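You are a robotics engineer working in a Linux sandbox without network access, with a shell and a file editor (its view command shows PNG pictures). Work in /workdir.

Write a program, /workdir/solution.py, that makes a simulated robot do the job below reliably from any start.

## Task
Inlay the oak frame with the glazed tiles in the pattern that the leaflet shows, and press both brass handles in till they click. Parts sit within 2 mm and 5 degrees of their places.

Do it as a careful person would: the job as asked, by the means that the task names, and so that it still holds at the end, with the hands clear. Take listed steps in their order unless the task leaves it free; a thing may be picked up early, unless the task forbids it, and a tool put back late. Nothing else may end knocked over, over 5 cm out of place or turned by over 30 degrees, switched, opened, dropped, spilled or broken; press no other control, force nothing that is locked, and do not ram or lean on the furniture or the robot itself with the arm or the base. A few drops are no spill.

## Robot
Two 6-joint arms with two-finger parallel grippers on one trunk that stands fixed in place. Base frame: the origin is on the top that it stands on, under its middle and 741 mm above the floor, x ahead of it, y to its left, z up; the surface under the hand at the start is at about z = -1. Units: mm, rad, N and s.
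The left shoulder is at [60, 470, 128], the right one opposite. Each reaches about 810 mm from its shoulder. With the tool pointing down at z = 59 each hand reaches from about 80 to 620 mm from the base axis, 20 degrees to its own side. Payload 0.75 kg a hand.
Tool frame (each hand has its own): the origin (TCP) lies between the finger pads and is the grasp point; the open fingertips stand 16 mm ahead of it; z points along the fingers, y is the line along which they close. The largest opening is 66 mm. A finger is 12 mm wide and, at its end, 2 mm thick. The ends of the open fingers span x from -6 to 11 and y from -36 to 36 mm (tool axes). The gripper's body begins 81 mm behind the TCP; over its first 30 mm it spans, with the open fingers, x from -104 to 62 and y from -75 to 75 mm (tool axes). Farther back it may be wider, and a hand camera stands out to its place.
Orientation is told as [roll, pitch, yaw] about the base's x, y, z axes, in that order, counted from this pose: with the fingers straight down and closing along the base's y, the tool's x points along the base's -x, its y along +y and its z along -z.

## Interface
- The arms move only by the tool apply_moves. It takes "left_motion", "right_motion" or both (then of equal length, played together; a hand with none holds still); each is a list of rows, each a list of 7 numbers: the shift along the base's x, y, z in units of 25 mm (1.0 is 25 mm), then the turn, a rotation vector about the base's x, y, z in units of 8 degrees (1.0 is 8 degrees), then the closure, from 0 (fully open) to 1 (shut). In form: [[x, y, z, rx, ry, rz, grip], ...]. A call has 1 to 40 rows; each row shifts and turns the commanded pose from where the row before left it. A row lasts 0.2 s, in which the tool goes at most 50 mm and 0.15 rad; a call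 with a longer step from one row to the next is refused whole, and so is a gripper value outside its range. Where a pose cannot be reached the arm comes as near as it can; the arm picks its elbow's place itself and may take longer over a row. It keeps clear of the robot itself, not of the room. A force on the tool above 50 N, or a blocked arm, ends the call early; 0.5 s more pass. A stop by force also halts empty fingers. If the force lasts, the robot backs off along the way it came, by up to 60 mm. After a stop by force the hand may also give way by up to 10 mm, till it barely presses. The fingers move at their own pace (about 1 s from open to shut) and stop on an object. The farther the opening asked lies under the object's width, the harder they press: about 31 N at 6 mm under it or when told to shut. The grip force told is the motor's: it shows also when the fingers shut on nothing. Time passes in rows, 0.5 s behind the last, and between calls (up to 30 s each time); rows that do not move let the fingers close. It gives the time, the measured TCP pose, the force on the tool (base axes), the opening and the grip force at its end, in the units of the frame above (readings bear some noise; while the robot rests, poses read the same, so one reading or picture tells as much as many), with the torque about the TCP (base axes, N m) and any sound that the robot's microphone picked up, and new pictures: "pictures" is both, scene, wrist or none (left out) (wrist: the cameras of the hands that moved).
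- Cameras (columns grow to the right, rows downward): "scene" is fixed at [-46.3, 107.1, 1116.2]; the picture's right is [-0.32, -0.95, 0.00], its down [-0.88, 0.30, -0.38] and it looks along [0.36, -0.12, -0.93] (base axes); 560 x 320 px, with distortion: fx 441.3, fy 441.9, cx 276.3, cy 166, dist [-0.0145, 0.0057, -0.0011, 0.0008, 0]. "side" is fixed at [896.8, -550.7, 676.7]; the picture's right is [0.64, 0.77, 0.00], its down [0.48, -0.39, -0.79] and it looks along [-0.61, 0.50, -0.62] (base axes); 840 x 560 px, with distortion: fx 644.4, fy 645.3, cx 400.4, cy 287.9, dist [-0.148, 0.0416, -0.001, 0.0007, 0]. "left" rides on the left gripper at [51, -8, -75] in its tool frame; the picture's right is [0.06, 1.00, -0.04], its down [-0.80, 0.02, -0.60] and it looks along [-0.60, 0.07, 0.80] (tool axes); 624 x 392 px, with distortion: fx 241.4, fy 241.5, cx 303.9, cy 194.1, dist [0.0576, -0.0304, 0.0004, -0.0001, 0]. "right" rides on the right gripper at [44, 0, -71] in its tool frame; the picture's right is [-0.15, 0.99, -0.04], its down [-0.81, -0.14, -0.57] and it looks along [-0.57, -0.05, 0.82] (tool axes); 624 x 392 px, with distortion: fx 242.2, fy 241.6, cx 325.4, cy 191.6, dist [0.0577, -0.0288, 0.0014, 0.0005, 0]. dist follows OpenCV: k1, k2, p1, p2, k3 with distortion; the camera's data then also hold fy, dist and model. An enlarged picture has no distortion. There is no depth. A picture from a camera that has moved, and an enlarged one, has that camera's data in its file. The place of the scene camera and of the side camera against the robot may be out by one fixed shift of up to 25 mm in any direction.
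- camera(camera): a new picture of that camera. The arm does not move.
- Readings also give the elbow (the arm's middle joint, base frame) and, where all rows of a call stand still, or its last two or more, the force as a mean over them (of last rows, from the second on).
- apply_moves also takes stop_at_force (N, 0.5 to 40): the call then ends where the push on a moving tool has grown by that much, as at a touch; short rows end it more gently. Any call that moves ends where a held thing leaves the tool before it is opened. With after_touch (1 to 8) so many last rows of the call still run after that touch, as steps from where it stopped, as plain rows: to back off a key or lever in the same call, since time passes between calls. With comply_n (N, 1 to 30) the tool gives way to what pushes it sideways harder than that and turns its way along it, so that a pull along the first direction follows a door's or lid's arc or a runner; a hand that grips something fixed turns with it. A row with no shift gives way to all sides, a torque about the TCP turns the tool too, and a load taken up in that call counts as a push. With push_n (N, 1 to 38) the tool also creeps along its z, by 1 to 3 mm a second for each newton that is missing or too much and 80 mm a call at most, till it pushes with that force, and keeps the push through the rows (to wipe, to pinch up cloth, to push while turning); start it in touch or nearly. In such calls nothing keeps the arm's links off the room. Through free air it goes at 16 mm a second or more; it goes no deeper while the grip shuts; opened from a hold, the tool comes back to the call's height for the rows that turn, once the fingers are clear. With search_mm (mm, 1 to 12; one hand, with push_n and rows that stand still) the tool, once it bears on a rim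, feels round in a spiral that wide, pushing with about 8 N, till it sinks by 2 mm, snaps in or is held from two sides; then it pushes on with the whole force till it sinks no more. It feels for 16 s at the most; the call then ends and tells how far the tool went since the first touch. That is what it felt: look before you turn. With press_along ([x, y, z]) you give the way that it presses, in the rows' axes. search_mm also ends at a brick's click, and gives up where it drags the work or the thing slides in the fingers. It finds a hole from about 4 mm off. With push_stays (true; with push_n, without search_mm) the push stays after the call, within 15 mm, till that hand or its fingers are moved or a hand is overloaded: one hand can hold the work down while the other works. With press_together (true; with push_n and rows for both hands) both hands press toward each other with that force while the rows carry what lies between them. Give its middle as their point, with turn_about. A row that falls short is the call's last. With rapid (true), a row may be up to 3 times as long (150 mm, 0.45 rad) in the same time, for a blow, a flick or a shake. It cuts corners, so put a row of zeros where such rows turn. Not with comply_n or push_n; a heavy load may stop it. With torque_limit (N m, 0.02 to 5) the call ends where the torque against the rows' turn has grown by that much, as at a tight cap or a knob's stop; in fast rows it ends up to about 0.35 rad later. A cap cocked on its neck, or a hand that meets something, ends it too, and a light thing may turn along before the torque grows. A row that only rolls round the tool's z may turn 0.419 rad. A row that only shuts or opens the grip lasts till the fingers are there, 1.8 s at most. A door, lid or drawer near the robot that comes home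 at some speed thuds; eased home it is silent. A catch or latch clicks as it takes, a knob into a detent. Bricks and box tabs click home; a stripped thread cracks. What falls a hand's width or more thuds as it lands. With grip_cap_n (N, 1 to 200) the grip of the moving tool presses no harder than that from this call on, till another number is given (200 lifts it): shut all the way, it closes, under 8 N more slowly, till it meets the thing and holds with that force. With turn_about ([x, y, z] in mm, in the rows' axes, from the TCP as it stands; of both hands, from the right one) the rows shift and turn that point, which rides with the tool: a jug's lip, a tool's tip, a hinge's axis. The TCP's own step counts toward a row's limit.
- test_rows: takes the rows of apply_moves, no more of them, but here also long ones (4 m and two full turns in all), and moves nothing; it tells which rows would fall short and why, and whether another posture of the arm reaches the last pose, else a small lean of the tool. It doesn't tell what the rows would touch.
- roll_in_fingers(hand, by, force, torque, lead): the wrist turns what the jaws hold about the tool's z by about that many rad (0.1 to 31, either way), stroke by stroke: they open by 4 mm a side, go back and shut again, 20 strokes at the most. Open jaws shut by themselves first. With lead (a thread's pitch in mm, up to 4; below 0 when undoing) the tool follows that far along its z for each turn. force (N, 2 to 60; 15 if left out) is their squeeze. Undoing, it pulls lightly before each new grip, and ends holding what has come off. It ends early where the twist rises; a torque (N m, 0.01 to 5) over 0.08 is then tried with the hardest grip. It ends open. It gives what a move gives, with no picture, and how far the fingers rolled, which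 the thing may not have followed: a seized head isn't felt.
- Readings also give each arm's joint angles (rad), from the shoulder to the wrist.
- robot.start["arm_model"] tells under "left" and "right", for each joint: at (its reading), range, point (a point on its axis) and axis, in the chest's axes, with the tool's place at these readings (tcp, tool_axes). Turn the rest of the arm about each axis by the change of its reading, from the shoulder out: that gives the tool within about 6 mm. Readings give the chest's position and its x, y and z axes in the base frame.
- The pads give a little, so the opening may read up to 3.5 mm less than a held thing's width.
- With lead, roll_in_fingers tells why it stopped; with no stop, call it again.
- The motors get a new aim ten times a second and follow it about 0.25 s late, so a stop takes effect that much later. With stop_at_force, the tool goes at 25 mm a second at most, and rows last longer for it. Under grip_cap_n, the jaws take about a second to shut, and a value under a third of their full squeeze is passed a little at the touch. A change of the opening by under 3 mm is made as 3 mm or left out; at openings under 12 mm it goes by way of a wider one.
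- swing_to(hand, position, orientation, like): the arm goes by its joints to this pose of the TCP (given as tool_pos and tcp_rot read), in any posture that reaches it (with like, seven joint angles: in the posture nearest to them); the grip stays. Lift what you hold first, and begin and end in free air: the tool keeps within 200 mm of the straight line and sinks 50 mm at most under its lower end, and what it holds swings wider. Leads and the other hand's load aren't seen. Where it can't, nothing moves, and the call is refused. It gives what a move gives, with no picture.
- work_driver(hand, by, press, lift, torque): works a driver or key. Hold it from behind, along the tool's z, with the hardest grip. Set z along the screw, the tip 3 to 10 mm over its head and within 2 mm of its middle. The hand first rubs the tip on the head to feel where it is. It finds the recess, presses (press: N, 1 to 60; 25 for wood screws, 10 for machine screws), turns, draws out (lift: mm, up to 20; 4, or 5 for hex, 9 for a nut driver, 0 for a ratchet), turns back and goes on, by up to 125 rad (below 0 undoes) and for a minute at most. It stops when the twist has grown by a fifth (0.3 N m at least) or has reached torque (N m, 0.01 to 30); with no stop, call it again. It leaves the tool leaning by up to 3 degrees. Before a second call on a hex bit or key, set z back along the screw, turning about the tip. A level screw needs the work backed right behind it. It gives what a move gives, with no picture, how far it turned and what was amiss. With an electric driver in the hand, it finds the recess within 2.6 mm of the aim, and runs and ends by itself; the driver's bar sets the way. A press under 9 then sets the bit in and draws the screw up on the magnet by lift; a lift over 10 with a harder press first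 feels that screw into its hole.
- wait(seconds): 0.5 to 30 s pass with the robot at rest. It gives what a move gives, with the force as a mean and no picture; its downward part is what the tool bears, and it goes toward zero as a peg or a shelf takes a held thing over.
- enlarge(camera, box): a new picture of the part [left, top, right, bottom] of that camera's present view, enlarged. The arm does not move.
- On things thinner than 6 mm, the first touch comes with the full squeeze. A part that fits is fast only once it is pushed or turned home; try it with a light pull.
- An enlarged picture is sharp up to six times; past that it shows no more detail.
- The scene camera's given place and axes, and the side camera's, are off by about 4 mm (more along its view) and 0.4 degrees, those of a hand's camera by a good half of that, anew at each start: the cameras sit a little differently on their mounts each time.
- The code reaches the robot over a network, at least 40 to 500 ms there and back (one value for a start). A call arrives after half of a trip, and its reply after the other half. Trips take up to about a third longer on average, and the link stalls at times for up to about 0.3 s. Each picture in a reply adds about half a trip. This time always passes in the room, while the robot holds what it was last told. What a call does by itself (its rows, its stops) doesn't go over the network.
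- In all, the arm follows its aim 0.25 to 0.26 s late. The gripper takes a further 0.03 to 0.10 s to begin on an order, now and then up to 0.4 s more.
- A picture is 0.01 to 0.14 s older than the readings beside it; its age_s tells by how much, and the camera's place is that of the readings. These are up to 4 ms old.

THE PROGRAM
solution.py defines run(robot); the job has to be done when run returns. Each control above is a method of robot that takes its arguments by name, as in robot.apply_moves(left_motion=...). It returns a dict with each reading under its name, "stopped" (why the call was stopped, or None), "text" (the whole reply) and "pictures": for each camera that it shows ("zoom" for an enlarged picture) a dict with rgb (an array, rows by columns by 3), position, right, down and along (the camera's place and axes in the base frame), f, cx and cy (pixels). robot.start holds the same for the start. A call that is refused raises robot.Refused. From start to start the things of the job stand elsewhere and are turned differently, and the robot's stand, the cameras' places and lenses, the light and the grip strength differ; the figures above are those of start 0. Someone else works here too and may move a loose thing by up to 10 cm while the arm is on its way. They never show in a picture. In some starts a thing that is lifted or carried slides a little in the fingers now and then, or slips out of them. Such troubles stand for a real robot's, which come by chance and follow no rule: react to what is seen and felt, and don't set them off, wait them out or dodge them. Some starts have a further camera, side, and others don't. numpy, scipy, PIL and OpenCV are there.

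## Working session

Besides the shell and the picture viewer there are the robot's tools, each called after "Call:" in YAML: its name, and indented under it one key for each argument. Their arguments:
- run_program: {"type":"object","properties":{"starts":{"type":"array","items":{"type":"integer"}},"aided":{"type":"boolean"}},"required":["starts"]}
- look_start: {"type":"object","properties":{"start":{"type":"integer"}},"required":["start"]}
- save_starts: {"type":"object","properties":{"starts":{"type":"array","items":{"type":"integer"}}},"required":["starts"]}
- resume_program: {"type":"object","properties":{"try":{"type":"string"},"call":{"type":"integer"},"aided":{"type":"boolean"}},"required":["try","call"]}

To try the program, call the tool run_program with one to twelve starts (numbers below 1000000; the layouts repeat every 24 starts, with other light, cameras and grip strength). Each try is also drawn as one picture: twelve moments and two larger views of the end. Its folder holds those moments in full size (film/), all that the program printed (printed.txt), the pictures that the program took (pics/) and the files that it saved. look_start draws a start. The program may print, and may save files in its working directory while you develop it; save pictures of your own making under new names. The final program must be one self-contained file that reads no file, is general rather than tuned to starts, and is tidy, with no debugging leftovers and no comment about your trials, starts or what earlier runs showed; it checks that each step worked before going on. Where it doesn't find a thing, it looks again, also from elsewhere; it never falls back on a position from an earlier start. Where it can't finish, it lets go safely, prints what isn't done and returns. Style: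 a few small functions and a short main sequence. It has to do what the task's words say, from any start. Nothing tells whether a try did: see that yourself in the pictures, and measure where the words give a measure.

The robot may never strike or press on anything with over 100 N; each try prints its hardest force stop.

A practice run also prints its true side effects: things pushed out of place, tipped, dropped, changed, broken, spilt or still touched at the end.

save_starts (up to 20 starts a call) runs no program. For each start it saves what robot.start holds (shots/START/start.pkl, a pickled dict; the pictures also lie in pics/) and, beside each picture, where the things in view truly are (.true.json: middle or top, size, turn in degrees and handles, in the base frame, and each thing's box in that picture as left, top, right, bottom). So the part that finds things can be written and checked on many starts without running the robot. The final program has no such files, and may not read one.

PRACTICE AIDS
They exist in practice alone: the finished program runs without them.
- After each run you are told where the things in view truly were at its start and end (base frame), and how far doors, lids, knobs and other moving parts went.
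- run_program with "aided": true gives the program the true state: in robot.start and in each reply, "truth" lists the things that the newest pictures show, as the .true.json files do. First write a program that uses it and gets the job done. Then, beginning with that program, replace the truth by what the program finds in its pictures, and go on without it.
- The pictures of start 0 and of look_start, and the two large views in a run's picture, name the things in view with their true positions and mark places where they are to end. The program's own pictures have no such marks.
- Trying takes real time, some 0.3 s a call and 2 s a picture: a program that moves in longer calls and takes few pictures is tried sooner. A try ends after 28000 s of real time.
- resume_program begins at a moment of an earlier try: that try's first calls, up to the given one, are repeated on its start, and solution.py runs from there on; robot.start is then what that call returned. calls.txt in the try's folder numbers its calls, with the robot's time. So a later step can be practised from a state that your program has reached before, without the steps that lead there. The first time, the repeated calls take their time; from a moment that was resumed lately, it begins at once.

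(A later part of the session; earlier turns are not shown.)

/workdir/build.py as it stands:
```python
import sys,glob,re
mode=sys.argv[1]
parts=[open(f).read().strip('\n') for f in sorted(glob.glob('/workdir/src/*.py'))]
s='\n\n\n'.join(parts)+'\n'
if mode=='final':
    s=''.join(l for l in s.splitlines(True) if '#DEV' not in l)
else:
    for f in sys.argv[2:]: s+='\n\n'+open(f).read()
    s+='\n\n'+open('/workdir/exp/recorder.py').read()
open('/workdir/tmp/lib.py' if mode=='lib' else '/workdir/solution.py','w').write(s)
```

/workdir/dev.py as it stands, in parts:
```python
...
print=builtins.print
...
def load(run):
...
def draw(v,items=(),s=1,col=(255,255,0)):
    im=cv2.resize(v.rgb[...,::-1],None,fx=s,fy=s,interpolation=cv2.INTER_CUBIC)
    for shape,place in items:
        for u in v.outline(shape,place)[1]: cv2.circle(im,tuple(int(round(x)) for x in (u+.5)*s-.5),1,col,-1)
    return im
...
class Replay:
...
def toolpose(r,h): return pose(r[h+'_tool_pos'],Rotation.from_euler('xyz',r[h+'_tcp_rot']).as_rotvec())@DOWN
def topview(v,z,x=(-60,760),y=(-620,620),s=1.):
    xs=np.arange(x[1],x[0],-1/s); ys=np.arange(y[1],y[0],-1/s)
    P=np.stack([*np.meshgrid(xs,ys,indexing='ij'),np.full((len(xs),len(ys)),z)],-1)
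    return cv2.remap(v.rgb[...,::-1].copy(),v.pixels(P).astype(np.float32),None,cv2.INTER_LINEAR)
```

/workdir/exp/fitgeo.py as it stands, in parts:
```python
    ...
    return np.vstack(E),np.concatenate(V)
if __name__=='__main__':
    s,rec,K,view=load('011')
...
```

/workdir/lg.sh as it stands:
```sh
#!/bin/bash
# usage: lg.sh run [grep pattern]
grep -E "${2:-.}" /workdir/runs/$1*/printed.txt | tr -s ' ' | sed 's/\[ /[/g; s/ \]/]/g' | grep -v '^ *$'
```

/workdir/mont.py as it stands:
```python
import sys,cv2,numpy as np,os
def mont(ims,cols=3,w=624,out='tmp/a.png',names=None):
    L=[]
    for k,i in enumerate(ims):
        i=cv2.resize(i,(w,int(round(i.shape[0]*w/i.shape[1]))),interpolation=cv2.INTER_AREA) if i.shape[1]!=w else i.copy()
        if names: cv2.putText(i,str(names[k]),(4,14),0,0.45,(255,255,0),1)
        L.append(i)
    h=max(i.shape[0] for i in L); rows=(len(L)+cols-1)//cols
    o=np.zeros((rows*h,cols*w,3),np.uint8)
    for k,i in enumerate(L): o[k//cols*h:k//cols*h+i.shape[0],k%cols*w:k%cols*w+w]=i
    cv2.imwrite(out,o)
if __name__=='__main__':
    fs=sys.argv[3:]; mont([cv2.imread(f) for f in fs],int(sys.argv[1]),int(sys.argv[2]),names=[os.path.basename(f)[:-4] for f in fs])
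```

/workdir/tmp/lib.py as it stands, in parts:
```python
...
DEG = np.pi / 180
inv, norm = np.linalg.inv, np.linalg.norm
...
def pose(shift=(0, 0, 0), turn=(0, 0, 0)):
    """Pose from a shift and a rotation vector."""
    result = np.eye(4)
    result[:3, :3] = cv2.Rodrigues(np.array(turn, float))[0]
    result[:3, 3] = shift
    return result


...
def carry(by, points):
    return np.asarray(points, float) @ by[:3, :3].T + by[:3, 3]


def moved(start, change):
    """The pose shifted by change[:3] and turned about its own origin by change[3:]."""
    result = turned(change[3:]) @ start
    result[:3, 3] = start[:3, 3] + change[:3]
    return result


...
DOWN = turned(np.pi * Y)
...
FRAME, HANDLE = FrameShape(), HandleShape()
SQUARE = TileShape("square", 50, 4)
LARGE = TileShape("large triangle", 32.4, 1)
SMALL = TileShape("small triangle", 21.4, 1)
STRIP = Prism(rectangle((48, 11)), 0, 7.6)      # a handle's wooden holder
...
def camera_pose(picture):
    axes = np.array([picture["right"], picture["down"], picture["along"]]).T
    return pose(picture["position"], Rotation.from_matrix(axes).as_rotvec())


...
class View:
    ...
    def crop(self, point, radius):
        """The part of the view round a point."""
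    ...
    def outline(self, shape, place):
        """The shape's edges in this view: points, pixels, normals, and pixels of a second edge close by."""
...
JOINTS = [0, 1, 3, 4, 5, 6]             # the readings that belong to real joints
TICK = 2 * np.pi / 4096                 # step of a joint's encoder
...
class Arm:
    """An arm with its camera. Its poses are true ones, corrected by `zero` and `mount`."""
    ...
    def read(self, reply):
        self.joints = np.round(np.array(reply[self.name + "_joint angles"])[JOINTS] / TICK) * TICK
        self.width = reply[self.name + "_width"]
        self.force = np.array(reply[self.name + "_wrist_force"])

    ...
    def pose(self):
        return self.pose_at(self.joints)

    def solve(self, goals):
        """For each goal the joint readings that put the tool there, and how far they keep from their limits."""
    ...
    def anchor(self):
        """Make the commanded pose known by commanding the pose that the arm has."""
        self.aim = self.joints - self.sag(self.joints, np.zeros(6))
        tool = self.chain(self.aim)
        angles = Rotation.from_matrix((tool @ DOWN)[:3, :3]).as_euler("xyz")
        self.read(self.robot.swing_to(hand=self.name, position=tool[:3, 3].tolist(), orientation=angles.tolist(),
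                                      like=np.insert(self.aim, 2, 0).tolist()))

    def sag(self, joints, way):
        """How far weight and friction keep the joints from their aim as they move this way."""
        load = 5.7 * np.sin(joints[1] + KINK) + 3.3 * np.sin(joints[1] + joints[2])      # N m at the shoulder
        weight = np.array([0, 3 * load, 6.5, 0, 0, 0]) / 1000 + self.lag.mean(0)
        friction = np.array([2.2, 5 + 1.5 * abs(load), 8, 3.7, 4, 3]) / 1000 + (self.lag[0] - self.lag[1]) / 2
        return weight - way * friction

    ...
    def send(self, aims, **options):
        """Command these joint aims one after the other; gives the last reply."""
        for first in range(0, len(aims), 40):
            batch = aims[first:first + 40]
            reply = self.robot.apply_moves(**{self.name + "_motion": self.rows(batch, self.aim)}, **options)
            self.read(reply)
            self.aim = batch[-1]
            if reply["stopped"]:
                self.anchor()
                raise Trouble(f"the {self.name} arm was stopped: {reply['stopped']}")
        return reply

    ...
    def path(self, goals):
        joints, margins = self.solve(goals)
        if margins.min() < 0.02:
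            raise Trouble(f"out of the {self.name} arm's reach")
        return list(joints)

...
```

```bash
cd /workdir && cat >> dev.py <<'E'
SH={getattr(s,'name','strip'):s for s in (SQUARE,LARGE,SMALL,HANDLE,STRIP)}
def shots(run,lo,hi,r=60,w=400):
    """crops with overlays of the kept close views between two call numbers"""
    st,rec,K,view=load(run); ims=[];names=[]
    for i,k in enumerate(K):
        if not lo<=k['call']<=hi or k['camera'] is None or k['tag']=='scan': continue
        v=view(k); sh=SH[k['shape']]
        if k['tag']=='frameview':
            m=[q for q in K[i:i+3] if q['tag']=='measure']; fr=k.get('nominal',K[0]['frame'])
            pl=k['frame']@inv(fr)@(m[0]['place'] if m else k['part'])
        else: pl=k['place']
        c=v.crop(carry(pl,sh.middle),r); s=w/c.size[0]; im=draw(c,[(sh,pl)],s)
        if k['tag']=='frameview':
            for u in c.outline(FRAME,k['frame'])[1]: cv2.circle(im,tuple(int(round(x)) for x in (u+.5)*s-.5),1,(0,255,0),-1)
        ims.append(im[:w]); names.append('%d %s'%(k['call'],k['tag']))
    return ims,names
E
cat > /tmp/d.py <<'E'
import sys; sys.path.insert(0,"/workdir")
from dev import *
st,rec,K,view=load('013_start24'); S=[k for k in K if k['tag']=='scan']; fr=K[0]['frame']
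st,rec,K2,view2=load('013_start31'); S2=[k for k in K2 if k['tag']=='scan']
mont([topview(view(S[1]),fr[2,3],(20,620),(-600,600),.8),topview(view2(S2[2]),fr[2,3],(20,620),(-600,600),.8),view(S[-1]).rgb[...,::-1],view2(S2[-1]).rgb[...,::-1]],2,800)
E
python3 /tmp/d.py; ./lg.sh 013_start31 | awk -F'[][]' '$2>=661 && $2<=751' | cut -c1-170; ./lg.sh 013_start31 | awk -F'[][]' '$2>=261 && $2<=274' | cut -c1-170;
```

```text
[661] measure 0.99 [0.2 -1. -0.1 -0.5 0.2 -0.1] F0.79 [-1.7 0.4 0.2 -0.2 -0.2 0.1] F0.81 [-2.2 0.1 0.6 -0. 0.2 -0.2]
[661] LAID yellow large triangle at [96. 0.] [1.13 0.44] [0.2 -1. -0.1 -0.5 0.2 -0.1]
[661] NEXT red small triangle [231.3 -265.5 10. 0. -0. -2.7] [0.51 -0.03] t= None
[661] plan 0 right cost 3.3 pick [235.2 -266. 32.5 0. -0. -2.7] [0. 0. 0.] put [245.8 -164.3 42.1 0. -0. 139.7]
[664] inspect 0.9 [230.8 -266. 10.3 -0.3 3.1 -2.] [-0.1 -0.5 0.3] [0.55 -0.06]
[664] plan 0 right cost 2.6 pick [234.9 -266.6 32.4 -0. 0. -2.] [0. 0. 0.] put [245.8 -164.3 42.1 0. -0. 139.7]
[666] again 0.91 [-0.1 -0.5 1.1 -0.5 -0.1 0.2]
[670] gripped [0.16 -0.11 -0.25] 20.3 21.4 [1.3 0.8 -0.3]
[672] again 0.73 [-0.8 -0.5 1.4 0.2 -0.3 -0.]
[678] measure 0.95 [0.3 0.7 1.6 1.6 0.7 -3.2] F0.52 [-0.4 0.4 -0.4 -0. -0.1 0.] F0.93 [-0.7 2.2 -1.1 0.4 0. -0.2]
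[678] align 1.84 3.72 [-0.2 1.1 2.9 1.8 0.8 -3.]
[685] measure 0.87 [0.4 -0.1 -1.6 1. -4.2 2.3] F0.36 [-0.1 -0.2 0.5 -0. -0.2 -0.] F0.93 [-0.7 2.2 -1.1 0.4 0. -0.2]
[685] align 1.47 1.9 [0.9 -0.3 -1.1 1.3 -4.4 2.3]
[694] measure 0.57 [-0.5 0.1 0. 0.7 4.9 2.7] F0.41 [0.3 -0. -0. -0. -0.2 -0.1] F0.94 [-0.7 2.1 -1.2 0.4 0. -0.1]
[694] align 1.48 2.04 [-0.2 0.2 0.1 1. 4.7 2.5]
[706] measure 0.9 [-0.5 0.7 -0.1 0.6 -2.8 -2.3] F0.47 [0.4 -0.4 0.2 0.1 -0. -0.] F0.94 [-0.7 1.9 -1.2 0.4 0. -0.1]
[706] align 1.92 2.95 [0.5 0.8 1.9 0.9 -2.9 -2.4]
[715] measure 0.76 [0.5 0.2 -1.2 0.7 -0.7 2.6] F0.43 [0.1 -0.2 0.5 0.1 -0.3 -0.] F0.94 [-0.7 1.9 -1.2 0.4 0. -0.1]
[715] align 2.02 1.01 [0.3 0.8 -0.8 0.9 -0.8 2.7]
[727] measure 0.74 [0.6 0.7 -0.6 0.9 -0. 0.7] F0.45 [-0.2 -0.5 0.7 0. -0.3 -0.] F0.96 [-0.8 1.6 -1.2 0.4 0. -0.1]
[727] align 2.19 0.96 [-0.2 1.7 -0.7 1.2 -0.5 1.3]
[739] measure 0.56 [-0.3 3.4 -0.8 4.8 1.2 -2.6] F0.46 [-0.5 -0.9 0.2 0. -0.3 0.1] F0.95 [-0.9 1.3 -1.3 0.4 0. -0.1]
[739] align 3.95 2.65 [0.8 3.1 0.5 4.9 0.9 -2.7]
[751] measure 0.46 [-1.4 0.6 -3.5 2.4 -1.7 -0.6] F0.55 [0.1 -0.6 0.2 -0.1 -0.2 0.1] F0.95 [-0.8 1.3 -1.3 0.4 0. -0.1]
[751] align 2.9 3.84 [-2.3 -0.4 -3.2 2.5 -1.4 -0.3]
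[751] TROUBLE the small triangle could not be lined up
[261] measure 0.98 [-0.1 -0.2 -0.2 -0.1 -0.2 -0.5] F0.88 [-0.3 -0.5 0.2 -0.1 0.1 -0.1] F0.91 [-0.5 0.5 0.9 -0. 0.1 -0.]
[261] LAID yellow square at [0. 38.] [0.57 0.37] [-0.1 -0.2 -0.2 -0.1 -0.2 -0.5]
[261] NEXT yellow square [353.8 280.4 10.1 -0. -0. 6.] [0.39 1.34] t= None
[261] plan 0 left cost 4.1 pick [353.5 278.6 32.9 0. -8. -84.] [0. 0. 0.] put [344.5 -56.6 42.5 0. -8. -40.3]
[264] inspect 0.87 [353.4 280.6 10.7 -0.2 -0.2 6.] [-0.3 0.2 0.6] [0.27 0.43]
[264] plan 0 left cost 3.6 pick [353.3 278.5 32.9 0. -8. -84.] [0. 0. 0.] put [344.5 -56.6 42.5 0. -8. -40.3]
[266] again 0.98 [0.2 -0.7 1.4 0.4 -0.5 0.4]
[274] TROUBLE the fingers did not get round the square
```

View /workdir/tmp/a.png

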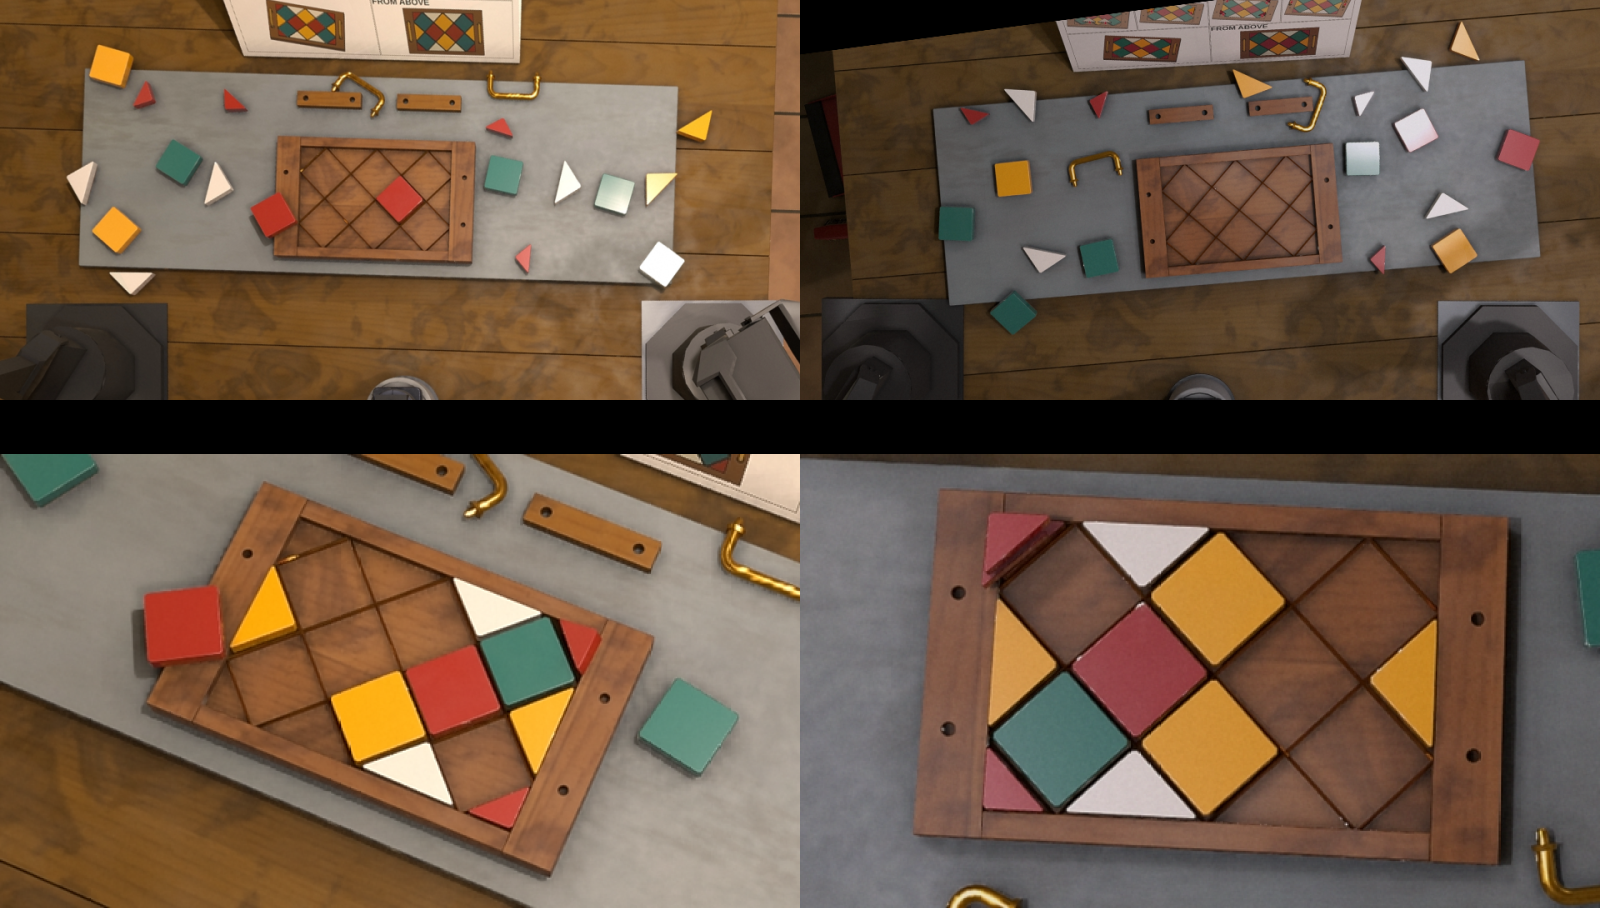

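```bash
cd /workdir && cat > sh.py <<'E'
import sys; sys.path.insert(0,"/workdir")
from dev import *
a=sys.argv; r=float(a[2]); ims=[];names=[]
for q in a[3:]:
    lo,hi=(q.split('-')*2)[:2]; i,n=shots(a[1],int(lo),int(hi),r,380); ims+=i; names+=n
mont(ims,min(4,len(ims)),380,names=names)
E
python3 sh.py 013_start31 35 666 672 678 685 694 739 751
```

```text
(no output)
```

View /workdir/tmp/a.png

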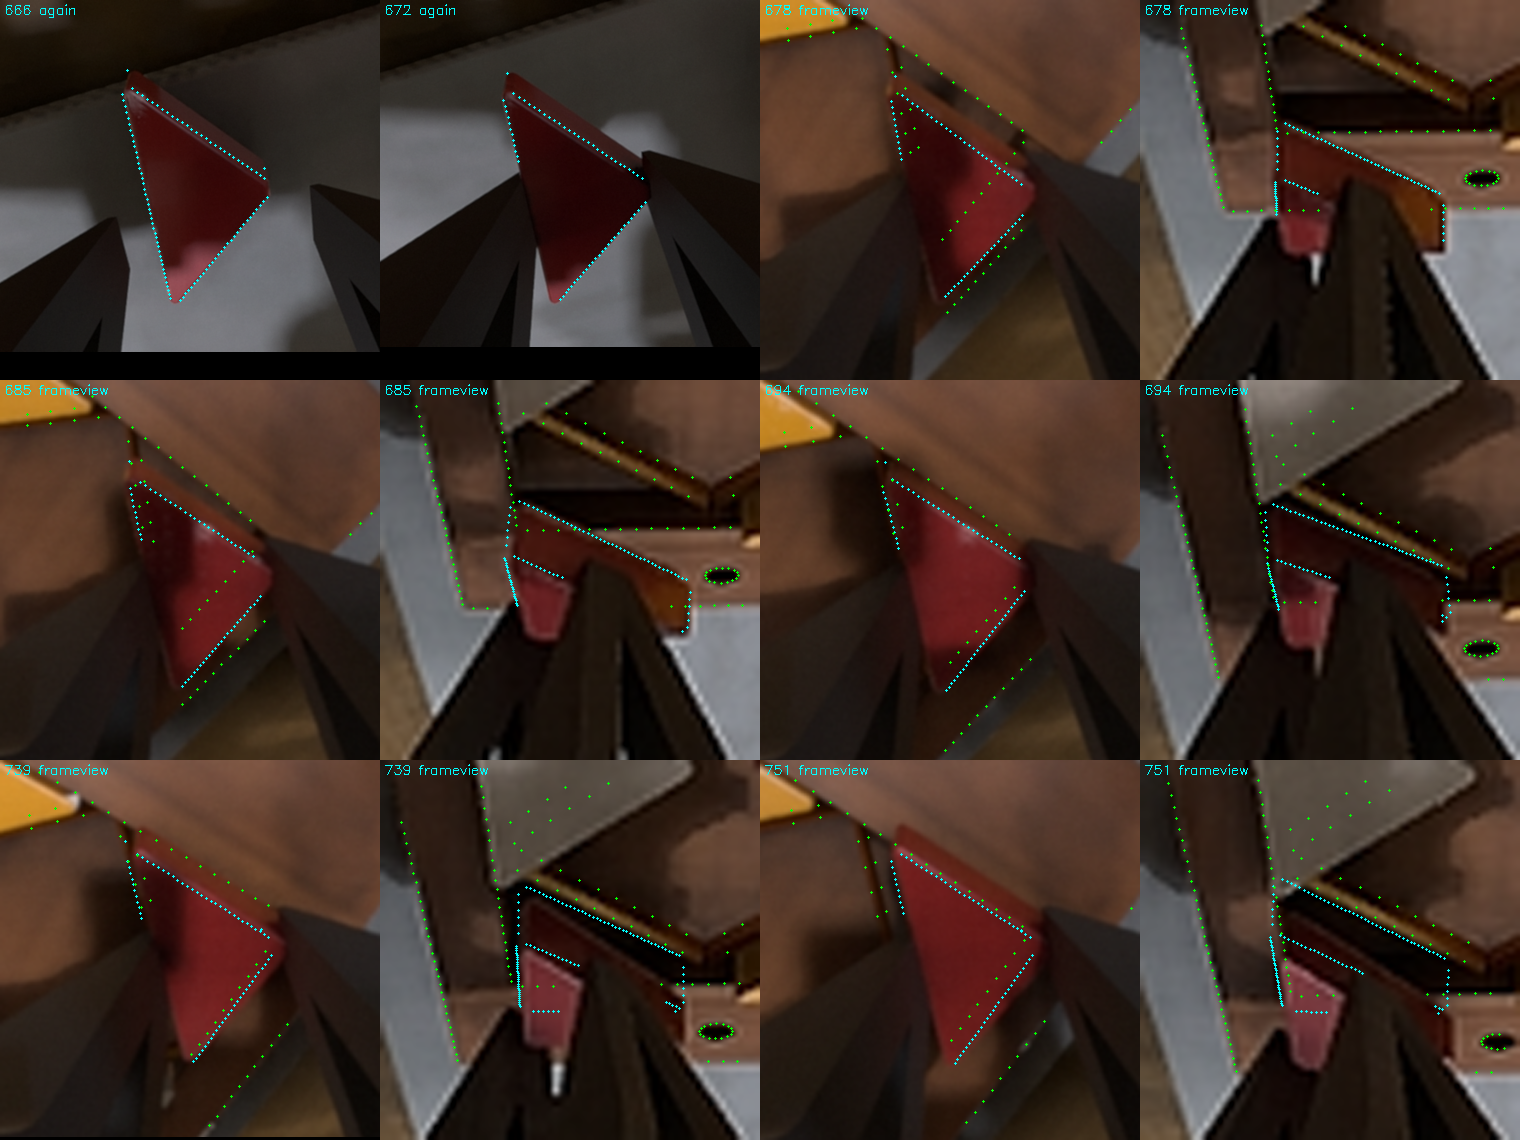

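```bash
cd /workdir && cat > calls.py <<'E'
import sys; sys.path.insert(0,"/workdir")
from dev import *
st,rec,K,view=load(sys.argv[1])
for q in sys.argv[2:]:
  lo,hi=map(int,(q.split('-')*2)[:2])
  for i in range(lo-1,min(hi,len(rec))):
    n,kw,r=rec[i]
    if n in('enlarge','camera'): continue
    h='left' if 'left_motion' in kw or kw.get('hand')=='left' else 'right'
    if isinstance(r,str): print(i+1,n,'REFUSED',r); continue
    m=np.array(kw.get(h+'_motion',np.zeros((1,7))))
    ex=[l for l in r['text'].split('\n') if not l.startswith(('left','right','chest','t:'))]
    print(i+1,n[:5],h[0],r['text'].split()[1],len(m),(m[:,:6].sum(0)*[25,25,25,8,8,8]).round(1),'->',r[h+'_tool_pos'],'q',np.round(r[h+'_joint angles'],2)[JOINTS],'F',r[h+'_wrist_force'],'w',r[h+'_width'],*[e[:150] for e in ex])
E
python3 calls.py 013_start31 265-274 | tr -s ' '; python3 calls.py 013_start35 510-512 | tr -s ' '; ./lg.sh 013_start35 | awk -F'[][]' '($2>=360 && $2<=382) || $2==509' | cut -c1-170;  ./lg.sh 013_start31 | awk -F'[][]' '($2>=560 && $2<=570)' | cut -c1-170; ./lg.sh 013_start24 | awk -F'[][]' '($2>=810 && $2<=837)||$2>=900' | cut -c1-170; python3 calls.py 013_start24 830-837 | tr -s ' '
```

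```text
265 apply l 359.6 4 [ 0.4 -5.4 -38.5 0.1 -0.1 0.1] -> [351.4, 281.0, 48.8] q [ 0.5 0.09 2.1 0.17 0.87 -1.06] F [1.2, -0.5, 2.4] w 60.1
267 apply l 361.2 1 [ 0.4 0.7 -3. -0.5 0.1 -0.3] -> [351.0, 280.1, 45.3] q [ 0.5 0.1 2.11 0.19 0.86 -1.09] F [0.3, -0.7, 2.2] w 60.1
268 apply l 362.4 1 [ 4.3 -1.2 5.8 0.6 -1.5 0.3] -> [351.6, 282.8, 44.7] q [ 0.5 0.1 2.11 0.16 0.86 -1.06] F [-1.0, 1.2, -1.3] w 60.1
269 apply l 363.4 1 [ 3.3 -2.7 3.2 -1.4 -0.1 -0.3] -> [352.8, 279.8, 45.8] q [ 0.5 0.1 2.11 0.18 0.86 -1.07] F [-2.2, 0.4, -0.9] w 60.1
270 apply l 365.1 4 [ -7.3 2.2 -21.8 0.9 1.6 0.1] -> [351.0, 279.1, 32.5] q [ 0.5 0.13 2.13 0.19 0.81 -1.09] F [0.2, -0.8, 1.5] w 60.1
271 apply l 366.3 1 [ 4.6 -2.8 5. -0.3 -0.4 -0.1] -> [351.5, 278.6, 32.5] q [ 0.5 0.13 2.12 0.19 0.82 -1.09] F [-3.7, 2.1, -0.1] w 60.1
272 apply l 367.3 1 [ 4.1 -1.4 8.2 -0.9 -1.7 0.2] -> [353.5, 277.3, 34.5] q [ 0.5 0.13 2.12 0.2 0.81 -1.09] F [1.0, -0.1, -2.0] w 60.1
273 apply l 368.3 1 [-6.4 3.9 -6.4 1.8 1.4 0.1] -> [352.2, 281.2, 34.0] q [ 0.5 0.12 2.12 0.18 0.83 -1.08] F [0.7, 0.3, -1.0] w 60.1
274 apply l 369.4 1 [-2.3 0.4 -6.8 -0.6 0.7 -0.1] -> [350.8, 279.7, 32.4] q [ 0.5 0.12 2.13 0.19 0.82 -1.09] F [0.4, -0.4, 1.7] w 60.1
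510 apply r 514.0 11 [ 4.6 -370.6 -0.6 -0.1 -1.5 -0.3] -> [316.0, -415.5, 179.1] q [-0.34 -0.22 2.18 0.75 1.52 -2.05] F [-3.4, 1.0, -1.8] w 65.6
511 apply l 517.5 15 [-130.6 239.1 -11. 11. -26.6 69.2] -> [194.3, 386.2, 105.1] q [ 0.98 -0.46 2.49 -0.34 1.36 2.35] F [-1.0, 0.7, -2.2] w 66.0 stops so far: 1 stopped in row 15 (left hand): the arm was blocked (arm near the robot's body); the commanded pose is now the measured one
512 swing l 518.3 1 [0. 0. 0. 0. 0. 0.] -> [194.1, 386.2, 105.3] q [ 0.98 -0.46 2.49 -0.34 1.36 2.35] F [0.0, 0.2, -2.3] w 66.0 stops so far: 1
[360] measure 0.66 [0.6 0.3 0.5 -2. -0.2 -0.7] F0.92 [0.3 -1.2 -1.2 -0. 0.4 0.2] F0.90 [-0.8 -1.1 0.5 -0.1 -0.1 -0.1]
[360] LAID white large triangle at [-38. -58.] [1.08 1.65] [0.6 0.3 0.5 -2. -0.2 -0.7]
[360] NEXT yellow large triangle [545.1 -279.9 -3.6 -0. 0. 141.4] [0.21 1.27] t= None
[360] plan 0 right cost 5.1 pick [542.3 -277.2 18.9 -0. 0. 141.4] [0. -3. 0.] put [326.5 -21.3 40.6 0. 0. 2.4]
[363] inspect 0.92 [544.6 -282.6 -1.3 -6.2 4.8 140.8] [-1.3 -2.9 2.8] [0.28 1.81]
[363] plan 0 right cost 5.9 pick [538.8 -280.5 20.5 -6.2 4.8 140.8] [0. -3. 0.] put [326.5 -21.3 40.6 0. 0. 2.4]
[365] again 0.89 [-1.9 -0.2 2.2 0.5 -1. 0.6]
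[371] gripped [-0.01 -0.11 -0.58] 31.6 32.4 [-0.4 -1. 0.5]
[373] again 0.95 [1.2 -0.5 2.8 -0. -0.3 -0.2]
[380] measure 0.74 [2.2 0.8 -1.8 1.7 -3.8 0.2] F0.62 [-2.3 -0.6 0.4 0.1 0.6 0.2] F0.94 [-1.8 -1.1 -0.5 0. 0.3 -0.2]
[380] align 1.77 5.14 [1.5 0.6 -2.2 2.1 -4. 0.3]
[382] TROUBLE the right arm was stopped: stopped in row 1 (right hand): the held thing left the tool; the commanded pose is now the measured one
[509] measure 0.88 [1.2 0.7 -0.3 2.6 -0.2 0.7] F0.79 [0.3 -0.6 -0.2 0.2 0.2 0.2] F0.97 [0.6 0.2 -0.9 0.1 -0.1 -0.]
[509] LAID yellow large triangle at [96. 0.] [1.64 1.08] [1.2 0.7 -0.3 2.6 -0.2 0.7]
[509] NEXT yellow large triangle [191.3 420. 8.5 0. -0. 76.1] [-0.02 0.13] t= None
[509] plan 0 left cost 8.2 pick [191.1 417.5 31.3 0. -24. 76.1] [0. 0. 0.] put [320. -21.6 40.9 -0. -24. 2.4]
[560] measure 0.58 [-0.5 0.2 0.3 -0.4 -0.2 0.7] F0.82 [-1.1 0.8 0.9 0.1 0.1 0.2] F0.93 [-2.5 2.2 -1.4 0.4 0.2 -0.2]
[560] LAID yellow large triangle at [-96. 0.] [0.8 0.47] [-0.5 0.2 0.3 -0.4 -0.2 0.7]
[560] NEXT yellow large triangle [487.9 -66.4 23.6 9.2 -19.6 64.4] [0.31 0.62] t= None
[560] plan 0 right cost 4.9 pick [486. -77.8 43.3 -9.2 19.6 -115.6] [0. 0. 0.] put [301.6 37.3 42.1 0. -0. 4.7]
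[563] inspect 0.93 [489.8 -72.3 15.1 -1.1 -2.1 65.5] [1.7 -3.8 -7.2] [0.4 1.06]
[563] plan 0 right cost 4.9 pick [486.3 -77.2 31.7 0. 8. -114.5] [0. 0. 0.] put [303.7 37.5 41.4 -0. 8. 4.7]
[565] again 0.85 [-0.1 -2.4 4.9 -0. 1. -0.1]
[568] gripped [-0.08 -0. -0.96] 31.4 32.4 [-0.6 -0.1 1.8]
[570] again 0.95 [0.5 -0.7 -1. -0.2 -0.6 0.2]
[570] TROUBLE out of the right arm's reach
[810] measure 0.91 [0.4 1. 0.1 0.4 0.5 0.2] F0.77 [1.4 0.7 0.3 0.1 -0.2 0.3] F0.97 [0.3 0.2 -0.1 0.1 -0. -0.1]
[810] LAID red small triangle at [-104. 66.] [1.1 0.31] [0.4 1. 0.1 0.4 0.5 0.2]
[810] NEXT red small triangle [463.9 254.2 9.7 0. 0. 47.1] [1.02 0.3] t= None
[810] plan 1 left cost 5.9 pick [466.8 256.7 32.2 0. 0. 47.1] [0. 0. 0.] put [124.7 -0.8 20.3 -0. -0. -45.]
[813] inspect 0.96 [463. 256.2 9.1 4.2 -1.7 47.6] [-0.7 1.7 -0.9] [1.1 0.29]
[813] plan 1 left cost 5.6 pick [465.8 258.7 32.3 0. -0. 47.6] [0. 0. 0.] put [124.7 -0.8 20.3 -0. -0. -45.]
[815] again 0.97 [0. -0.5 0.3 -1. -0.2 0.3]
[819] gripped [0.01 0.7 -0.65] 20.4 21.4 [-2.5 1.6 -0.2]
[821] again 0.97 [-0.1 -0. 1.1 0.2 -0.5 0.2]
[826] NEXT red small triangle [122.2 2.2 -2.2 0. 0. -45.] [1.1 0.29] t= 702.6
[826] plan 0 right cost 3.3 pick [119.8 5.3 20.3 0. -0. 135.] [0. 0. 0.] put [385.9 -66.3 41.9 0. -0. 43.2]
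[829] inspect 0.98 [125.2 5.1 -0.7 -3.2 -2.4 -44.6] [3. 3.3 1.6] [1.09 0.27]
[829] plan 0 right cost 2.4 pick [122.4 8.5 20.4 0. 0. 135.3] [0. 0. 0.] put [385.9 -66.3 41.9 0. -0. 43.2]
[831] again 0.98 [0.2 0.1 1.5 0.8 0. -0.3]
[837] TROUBLE the fingers did not get round the small triangle
[910] measure 0.92 [-0.9 0.3 0.4 -0.5 0.2 -1.5] F0.33 [1.2 -0.4 -0. 0.2 0. 0.1] F0.99 [0.5 0.6 -1. 0.2 -0.2 0.1]
[910] align 3.05 0.56 [-2.3 1.2 -0.3 -0.6 0.3 -1.3]
[915] measure 0.9 [0.3 0.9 -0.2 1.8 -0.7 1.5] F0.33 [0.7 -0.4 0.4 0.2 -0.3 0.2] F0.98 [0.5 0.6 -0.9 0.2 -0.2 0.1]
[915] align 1.36 0.69 [0.4 0.9 -0.2 2.2 0. 1.6]
[927] measure 0.74 [1. 1.4 -1.6 4.2 -1.9 1.5] F0.40 [0.4 -0.1 0.8 0.3 -0.1 0.3] F0.99 [0.5 0.7 -1. 0.1 -0.2 0.1]
[927] align 3.34 3.75 [2.7 1.5 1.6 4.5 -2.1 1.2]
[933] measure 0.8 [-0.7 0.3 0.3 -0.4 0.8 -0.5] F0.41 [1.3 -0.4 0.7 0.2 0. 0.1] F0.95 [0.6 0.7 -1. 0.1 -0.2 0.1]
[933] align 0.34 1.26 [-0.2 0.1 0.9 -0.4 0.8 -0.4]
[937] measure 0.6 [-0.3 -0.7 2.4 -6.7 5. -1.5] F0.40 [1. -0.1 0.6 0.2 -0.2 0.2] F0.97 [0.6 0.8 -0.9 0.1 -0.2 0.1]
[937] LAID red small triangle at [-104. -66.] [1.8 5.32] [-0.3 -0.7 2.4 -6.7 5. -1.5]
[940] real 905 cpu 78
830 apply r 712.3 4 [ 4.1 4.3 -38.6 0.1 0.4 -0.2] -> [123.2, 3.2, 38.9] q [ 1.43 0.54 1.42 0.02 1.2 -0.98] F [-0.4, 0.4, 2.7] w 30.9
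832 apply r 713.1 1 [-1.8 -0.1 -3.8 0.4 -1.6 1.2] -> [123.4, 3.7, 34.4] q [ 1.44 0.55 1.44 0. 1.18 -0.99] F [-0.5, 1.2, 2.0] w 30.9
833 apply r 714.5 4 [ -2.9 0.8 -13. 0.1 0.9 -0.7] -> [121.1, 3.6, 22.1] q [ 1.44 0.56 1.45 0.01 1.15 -0.98] F [0.6, -0.2, 0.8] w 30.9
834 apply r 715.3 1 [ 5.9 2.1 9. 1.2 -1.1 0.4] -> [123.0, 3.1, 20.4] q [ 1.44 0.56 1.46 0. 1.14 -0.99] F [0.1, 4.4, -2.0] w 30.9
835 apply r 716.0 1 [-3.1 0.5 -1.2 0.3 1.1 -0.5] -> [121.8, 3.7, 19.5] q [ 1.44 0.56 1.46 0.01 1.13 -0.99] F [0.4, 5.1, -0.6] w 30.9
836 apply r 716.8 1 [ 0.5 -1.9 -5.4 -1.6 -0.9 0.6] -> [122.5, 1.6, 19.8] q [ 1.44 0.56 1.46 0. 1.14 -0.99] F [-0.3, -5.0, 0.1] w 30.9
837 apply r 717.6 1 [-0.8 0.5 -0.3 0.1 0.9 -0.7] -> [121.3, 1.7, 20.0] q [ 1.44 0.56 1.46 0.01 1.14 -0.98] F [-1.5, -7.4, 0.0] w 30.9
```

```bash
cd /workdir && cat > exp/jd.py <<'E'
import sys; sys.path.insert(0,"/workdir")
from dev import *
def jd(run):
    R=Replay(run); arms={h:Arm(R,h) for h in('left','right')}; cmd={}; out=[]
    for i,(n,kw,r) in enumerate(R.rec):
        if isinstance(r,str): continue
        if n=='swing_to': cmd[kw['hand']]=pose(kw['position'],Rotation.from_euler('xyz',kw['orientation']).as_rotvec())@DOWN; arms[kw['hand']].read(r)
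        if n=='apply_moves':
            h='left' if 'left_motion' in kw else 'right'; a=arms[h]; a0=a.solve(cmd[h])[0][0]; q0=a.joints
            for row in kw[h+'_motion']: cmd[h]=moved(cmd[h],np.array(row[:6])*np.repeat([25,8*DEG],3))
            a.read(r); out.append(dict(i=i+1,h=h,n=len(kw[h+'_motion']),a0=a0,a1=a.solve(cmd[h])[0][0],q0=q0,q1=a.joints,w=a.sag(a.joints,np.zeros(6)),f=a.sag(a.joints,-np.ones(6))-a.sag(a.joints,np.zeros(6)),raw=np.array(r[h+'_joint angles'])[JOINTS],ik=a.solve(toolpose(r,h))[0][0]))
    return out
if __name__=='__main__':
    D=jd(sys.argv[1]); lo,hi=int(sys.argv[2]),int(sys.argv[3])
    for d in D:
        if lo<=d['i']<=hi: print(d['i'],d['h'][0],d['n'],' | '.join('%5.1f %3.0f %5.1f'%((d['a1']-d['q0']+d['w'])[j]/TICK,(d['q1']-d['q0'])[j]/TICK,(d['a1']-d['q1']+d['w'])[j]/TICK) for j in range(6)))
    print(np.std([(d['ik']-d['q1'])/TICK for d in D],0),np.std([(d['raw']-d['q1'])/TICK for d in D],0))
E
python3 exp/jd.py 013_start31 265 274;python3 exp/jd.py 013_start31 679 751
```

```text
265 l 4   5.8  10  -4.2 |  55.7  50   5.7 |  39.6  35   4.6 |  13.5   6   7.5 | -92.1 -86  -6.1 | -11.3  -6  -5.3
267 l 1  -9.7  -3  -6.7 |   9.5   3   6.5 |   8.5   3   5.5 |  18.0  12   6.0 | -13.2  -8  -5.2 | -21.5 -19  -2.5
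268 l 1  -0.3   1  -1.3 |  -0.2   0  -0.2 |  -1.3   2  -3.3 | -13.2 -15   1.8 |  -6.5   0  -6.5 |  18.2  19  -0.8
269 l 1  -7.7   2  -9.7 |  -0.2   0  -0.2 |  -9.6  -2  -7.6 |  21.0   8  13.0 |  -6.2  -4  -2.2 | -21.5  -6 -15.5
270 l 4  -6.6   1  -7.6 |  26.1  18   8.1 |  13.4  12   1.4 |  16.8   8   8.8 | -28.7 -27  -1.7 | -18.3 -11  -7.3
271 l 1  -7.6   0  -7.6 |   8.1   2   6.1 | -11.7  -3  -8.7 |   8.8   0   8.8 |   5.8   4   1.8 |  -7.3   0  -7.3
272 l 1  -8.6  -3  -5.6 |  -8.4  -2  -6.4 |  -8.7  -2  -6.7 |   9.8   5   4.8 |  -5.7  -4  -1.7 |  -8.3  -4  -4.3
273 l 1  -0.3   0  -0.3 |  -0.2  -1   0.8 |  -1.3   0  -1.3 | -11.8 -13   1.2 |   7.9   8  -0.1 |  13.5  12   1.5
274 l 1  -4.6   2  -6.6 |   9.1   0   9.1 |   6.4   5   1.4 |  16.8   9   7.8 |  -9.7  -5  -4.7 | -15.3  -8  -7.3
[0.53 0.69 0.91 0.76 0.89 0.87] [0.28 0.27 0.28 0.29 0.29 0.29]
679 r 1  10.6   9   1.6 |  13.6   6   7.6 |  -9.5  -8  -1.5 | -22.9 -21  -1.9 |  12.0  14  -2.0 | -16.8 -16  -0.8
680 r 1   1.6   0   1.6 |   7.6   0   7.6 |  10.3   6   4.3 |   1.5   0   1.5 |  -9.5  -6  -3.5 |   5.0   2   3.0
681 r 1  -2.0   0  -2.0 |  -2.6   0  -2.6 |   2.0   0   2.0 |   7.0   3   4.0 |  -8.9  -9   0.1 |  -5.0  -1  -4.0
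682 r 1  -2.0   0  -2.0 |  -2.6   0  -2.6 |   2.0   0   2.0 |  -2.7  -5   2.3 |   7.6   3   4.6 |  -0.9   1  -1.9
683 r 1  -2.0   0  -2.0 |  -2.6   0  -2.6 |   2.0   0   2.0 |   9.0   2   7.0 |   4.6   2   2.6 |  -5.0   0  -5.0
686 r 5 -24.8 -20  -4.8 |  45.1  35  10.1 | -26.5 -21  -5.5 |  45.1  39   6.1 |  23.5  21   2.5 | -18.9 -15  -3.9
687 r 1  -2.0   0  -2.0 |  10.1   0  10.1 |  -5.5  -1  -4.5 |   6.1   0   6.1 |  -0.7   0  -0.7 |  -0.9   0  -0.9
688 r 1  -2.0   0  -2.0 |  11.1   2   9.1 |  -4.5   0  -4.5 |   7.1   0   7.1 |  -0.7   0  -0.7 |  -0.9   0  -0.9
689 r 1  -2.0   0  -2.0 |   8.1   0   8.1 |  -5.5  -2  -3.5 |   8.1   2   6.1 |  -0.7   0  -0.7 |  -0.9   1  -1.9
690 r 1  -2.0  -2  -0.0 |   9.2   2   7.2 |   9.3   0   9.3 |  -2.6  -2  -0.6 |  -0.7   1  -1.7 |  -4.9  -5   0.1
691 r 1   2.1   1   1.1 |   6.1   0   6.1 |  10.3   4   6.3 |   6.1   4   2.1 |  -6.0  -4  -2.0 |   5.9   1   4.9
692 r 1  -2.0   1  -3.0 |  -2.6   0  -2.6 |   2.0   0   2.0 |  -3.2  -4   0.8 |  -6.0  -2  -4.0 |   3.6   5  -1.4
695 r 1  29.6  29   0.6 | -19.6 -15  -4.6 |  23.6  16   7.6 | -56.1 -53  -3.1 | -25.9 -20  -5.9 |  90.2  88   2.2
696 r 1  -2.0   0  -2.0 |   8.8  -1   9.8 |   2.0   2   0.0 |  -3.1  -2  -1.1 |  -5.9  -5  -0.9 |  -0.9  -3   2.1
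697 r 1  -2.0   0  -2.0 |   9.8   0   9.8 |  -6.1  -2  -4.1 |   5.6   2   3.6 |   6.6   7  -0.4 |   5.2   3   2.2
698 r 1  -2.0   0  -2.0 |  10.8   1   9.8 |   2.0   0   2.0 |  -3.1  -5   1.9 |  -7.9  -5  -2.9 |  -0.9   3  -3.9
699 r 1  -2.0   0  -2.0 |   8.8   0   8.8 |   2.0   0   2.0 |   8.6   8   0.6 |   4.6   2   2.6 |  -6.6  -7   0.4
700 r 1  -2.0   0  -2.0 |   9.8   0   9.8 |   2.0   0   2.0 |  -6.1  -3  -3.1 |  -0.7   0  -0.7 |   6.2   2   4.2
701 r 1  -2.0   0  -2.0 |  10.8   0  10.8 |   2.0   0   2.0 |  -3.1   0  -3.1 |  -0.7   0  -0.7 |   4.2   0   4.2
702 r 1  -2.0   0  -2.0 |  11.8   0  11.8 |   2.0   0   2.0 |  -4.1   0  -4.1 |  -0.7  -1   0.3 |   5.2   0   5.2
703 r 1  -2.0   0  -2.0 |  12.8   1  11.8 |   2.0   0   2.0 |  -5.1  -2  -3.1 |  -0.7   0  -0.7 |   6.2   2   4.2
704 r 1  -2.0  -2  -0.0 |   7.8   0   7.8 |   2.0   0   2.0 |   5.6   2   3.6 |  -0.7   0  -0.7 |  -0.9  -2   1.1
707 r 1 -17.0 -15  -2.0 |  19.9   8  11.9 | -21.9 -14  -7.9 |  28.3  26   2.3 |  28.9  23   5.9 | -57.1 -58   0.9
708 r 1   2.9   0   2.9 |  12.0   2  10.0 |  -7.9  -4  -3.9 |  -4.4  -1  -3.4 |   5.9   5   0.9 |   6.7  -1   7.7
709 r 1   3.9   0   3.9 |  10.0   0  10.0 |   2.0   0   2.0 |  -3.4  -6   2.6 |  -6.6  -6  -0.6 |   7.7   5   2.7
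710 r 1   4.9   3   1.9 |  11.0   3   8.0 |   2.0   0   2.0 |   9.3   4   5.3 |   6.9   3   3.9 |  -0.9   0  -0.9
711 r 1  -2.0   0  -2.0 |   7.0   0   7.0 |   2.0   0   2.0 |   1.5   1   0.5 |   3.9   2   1.9 |  -0.9  -2   1.1
712 r 1  -2.0   0  -2.0 |   8.0   0   8.0 |   2.0   0   2.0 |   1.5   0   1.5 |  -5.6   0  -5.6 |   4.7   2   2.7
713 r 1  -2.0   0  -2.0 |   9.0   2   7.0 |   2.0   0   2.0 |   1.5   0   1.5 |  -6.6  -2  -4.6 |  -0.9   0  -0.9
716 r 1  -7.8  -6  -1.8 |  10.8   1   9.8 | -14.8 -10  -4.8 |  10.8  10   0.8 |  20.8  17   3.8 |  26.3  21   5.3
717 r 1   3.1   2   1.1 |   9.9   1   8.9 |  -4.8  -3  -1.8 |  -6.0  -7   1.0 |   3.8   4  -0.2 |   5.3   9  -3.7
718 r 1   1.1   0   1.1 |   8.9   2   6.9 |   9.9   0   9.9 |   7.8   0   7.8 |  -7.7  -3  -4.7 |  -9.5  -3  -6.5
719 r 1   2.1  -1   3.1 |   6.8  -2   8.8 |  10.9   3   7.9 |   8.8   3   5.8 |  -0.7  -1   0.3 |  -6.5  -7   0.5
720 r 1   2.1   1   1.1 |   8.8   0   8.8 |  -4.8   0  -4.8 |   1.5   0   1.5 |   3.8   1   2.8 |   6.3   7  -0.7
721 r 1   1.1   0   1.1 |   9.8   0   9.8 |  -5.8   0  -5.8 |   1.5   1   0.5 |  -0.7   0  -0.7 |  -6.5  -5  -1.5
722 r 1   2.1   1   1.1 |  10.9   2   8.9 |  -6.8  -3  -3.8 |  -3.0  -5   2.0 |  -0.7   0  -0.7 |   4.3   5  -0.7
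723 r 1  -2.0   2  -4.0 |   6.8   0   6.8 |   9.9   5   4.9 |   8.8   5   3.8 |  -0.7  -5   4.3 |  -6.5  -6  -0.5
724 r 1  -2.0   1  -3.0 |  -2.6   0  -2.6 |   2.0   1   1.0 |  -7.6  -4  -3.6 |  -0.7  -2   1.3 |   9.7   3   6.7
725 r 1  -2.0   1  -3.0 |  -2.6   0  -2.6 |   2.0   0   2.0 |  -5.6  -1  -4.6 |   3.8   0   3.8 |   8.6   0   8.6
728 r 1  -6.1  -6  -0.1 |  11.1   2   9.1 | -14.6  -9  -5.6 |   1.5  -1   2.5 |  21.9  18   3.9 |  14.5  12   2.5
729 r 1   4.8   5  -0.2 |   9.1   1   8.1 |  -5.6   0  -5.6 |   5.8   1   4.8 |   3.9   0   3.9 |  -0.9   3  -3.9
730 r 1  -2.0  -1  -1.0 |   8.1   0   8.1 |  -6.6  -1  -5.6 |   1.5   1   0.5 |   4.9   2   2.9 |  -6.3  -5  -1.3
731 r 1  -2.0  -3   1.0 |   9.1   2   7.1 |  -4.6  -2  -2.6 |  -2.9  -1  -1.9 |  -5.6  -2  -3.6 |   4.5   1   3.5
732 r 1   3.8   0   3.8 |   6.1   0   6.1 |   9.1   0   9.1 |   1.5   0   1.5 |   3.9  -1   4.9 |   3.5   0   3.5
733 r 1   4.8   0   4.8 |   7.1  -1   8.1 |  10.1   2   8.1 |   1.5   0   1.5 |   4.9   0   4.9 |   4.5  -2   6.5
734 r 1   5.8   3   2.8 |   7.1   0   7.1 |  -4.6   0  -4.6 |   1.5  -1   2.5 |   5.9   1   4.9 |   5.5   3   2.5
735 r 1  -2.0   0  -2.0 |   8.1   0   8.1 |  -5.6   0  -5.6 |   5.8   2   3.8 |   3.9   0   3.9 |  -0.9   0  -0.9
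736 r 1  -2.0  -3   1.0 |   9.1   0   9.1 |  -6.6  -2  -4.6 |  -2.9   0  -2.9 |   4.9   2   2.9 |  -0.9  -1   0.1
737 r 1   3.8   3   0.8 |  10.1   0  10.1 |   9.1   2   7.1 |  -3.9  -4   0.1 |  -5.6  -2  -3.6 |   3.5   4  -0.5
740 r 1  22.4  19   3.4 |  28.6  16  12.6 | -32.6 -23  -9.6 | -41.4 -40  -1.4 |  51.9  46   5.9 |  11.7   9   2.7
741 r 1   3.4   1   2.4 |  12.6   1  11.6 |  -9.6  -2  -7.6 |   1.5  -1   2.5 |   5.9   3   2.9 |  -0.9   2  -2.9
742 r 1   2.4   0   2.4 |  11.6   2   9.6 |  -7.6   0  -7.6 |   6.3   0   6.3 |  -0.7   0  -0.7 |  -5.1  -2  -3.1
743 r 1   3.4   1   2.4 |   9.6   0   9.6 |  -8.6  -1  -7.6 |   7.3   4   3.3 |  -0.7  -3   2.3 |  -0.9   0  -0.9
744 r 1   1.4   0   1.4 |  10.6   1   9.6 |  -6.6  -2  -4.6 |  -4.4  -3  -1.4 |   5.9   6  -0.1 |  -0.9  -1   0.1
745 r 1   2.4   0   2.4 |   8.6   0   8.6 |  -4.6   0  -4.6 |   1.5  -1   2.5 |  -7.6  -6  -1.6 |   3.7   1   2.7
746 r 1   3.4   3   0.4 |   9.6   2   7.6 |  -5.6   0  -5.6 |   6.3   2   4.3 |   5.9   4   1.9 |  -0.9   0  -0.9
747 r 1  -6.5  -6  -0.5 |   6.6  -2   8.6 |  -6.6   0  -6.6 |   1.5   1   0.5 |  -5.6  -4  -1.6 |  -0.9  -3   2.1
748 r 1   4.4   3   1.4 |   8.6   0   8.6 |  -7.6  -2  -5.6 |  -3.4  -3  -0.4 |   5.9   3   2.9 |   5.7   6  -0.3
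749 r 1   1.4   0   1.4 |   9.6   2   7.6 |   9.2   4   5.2 |   6.3   4   2.3 |  -0.7   0  -0.7 |  -6.1  -8   1.9
[0.53 0.69 0.91 0.76 0.89 0.87] [0.28 0.27 0.28 0.29 0.29 0.29]
```

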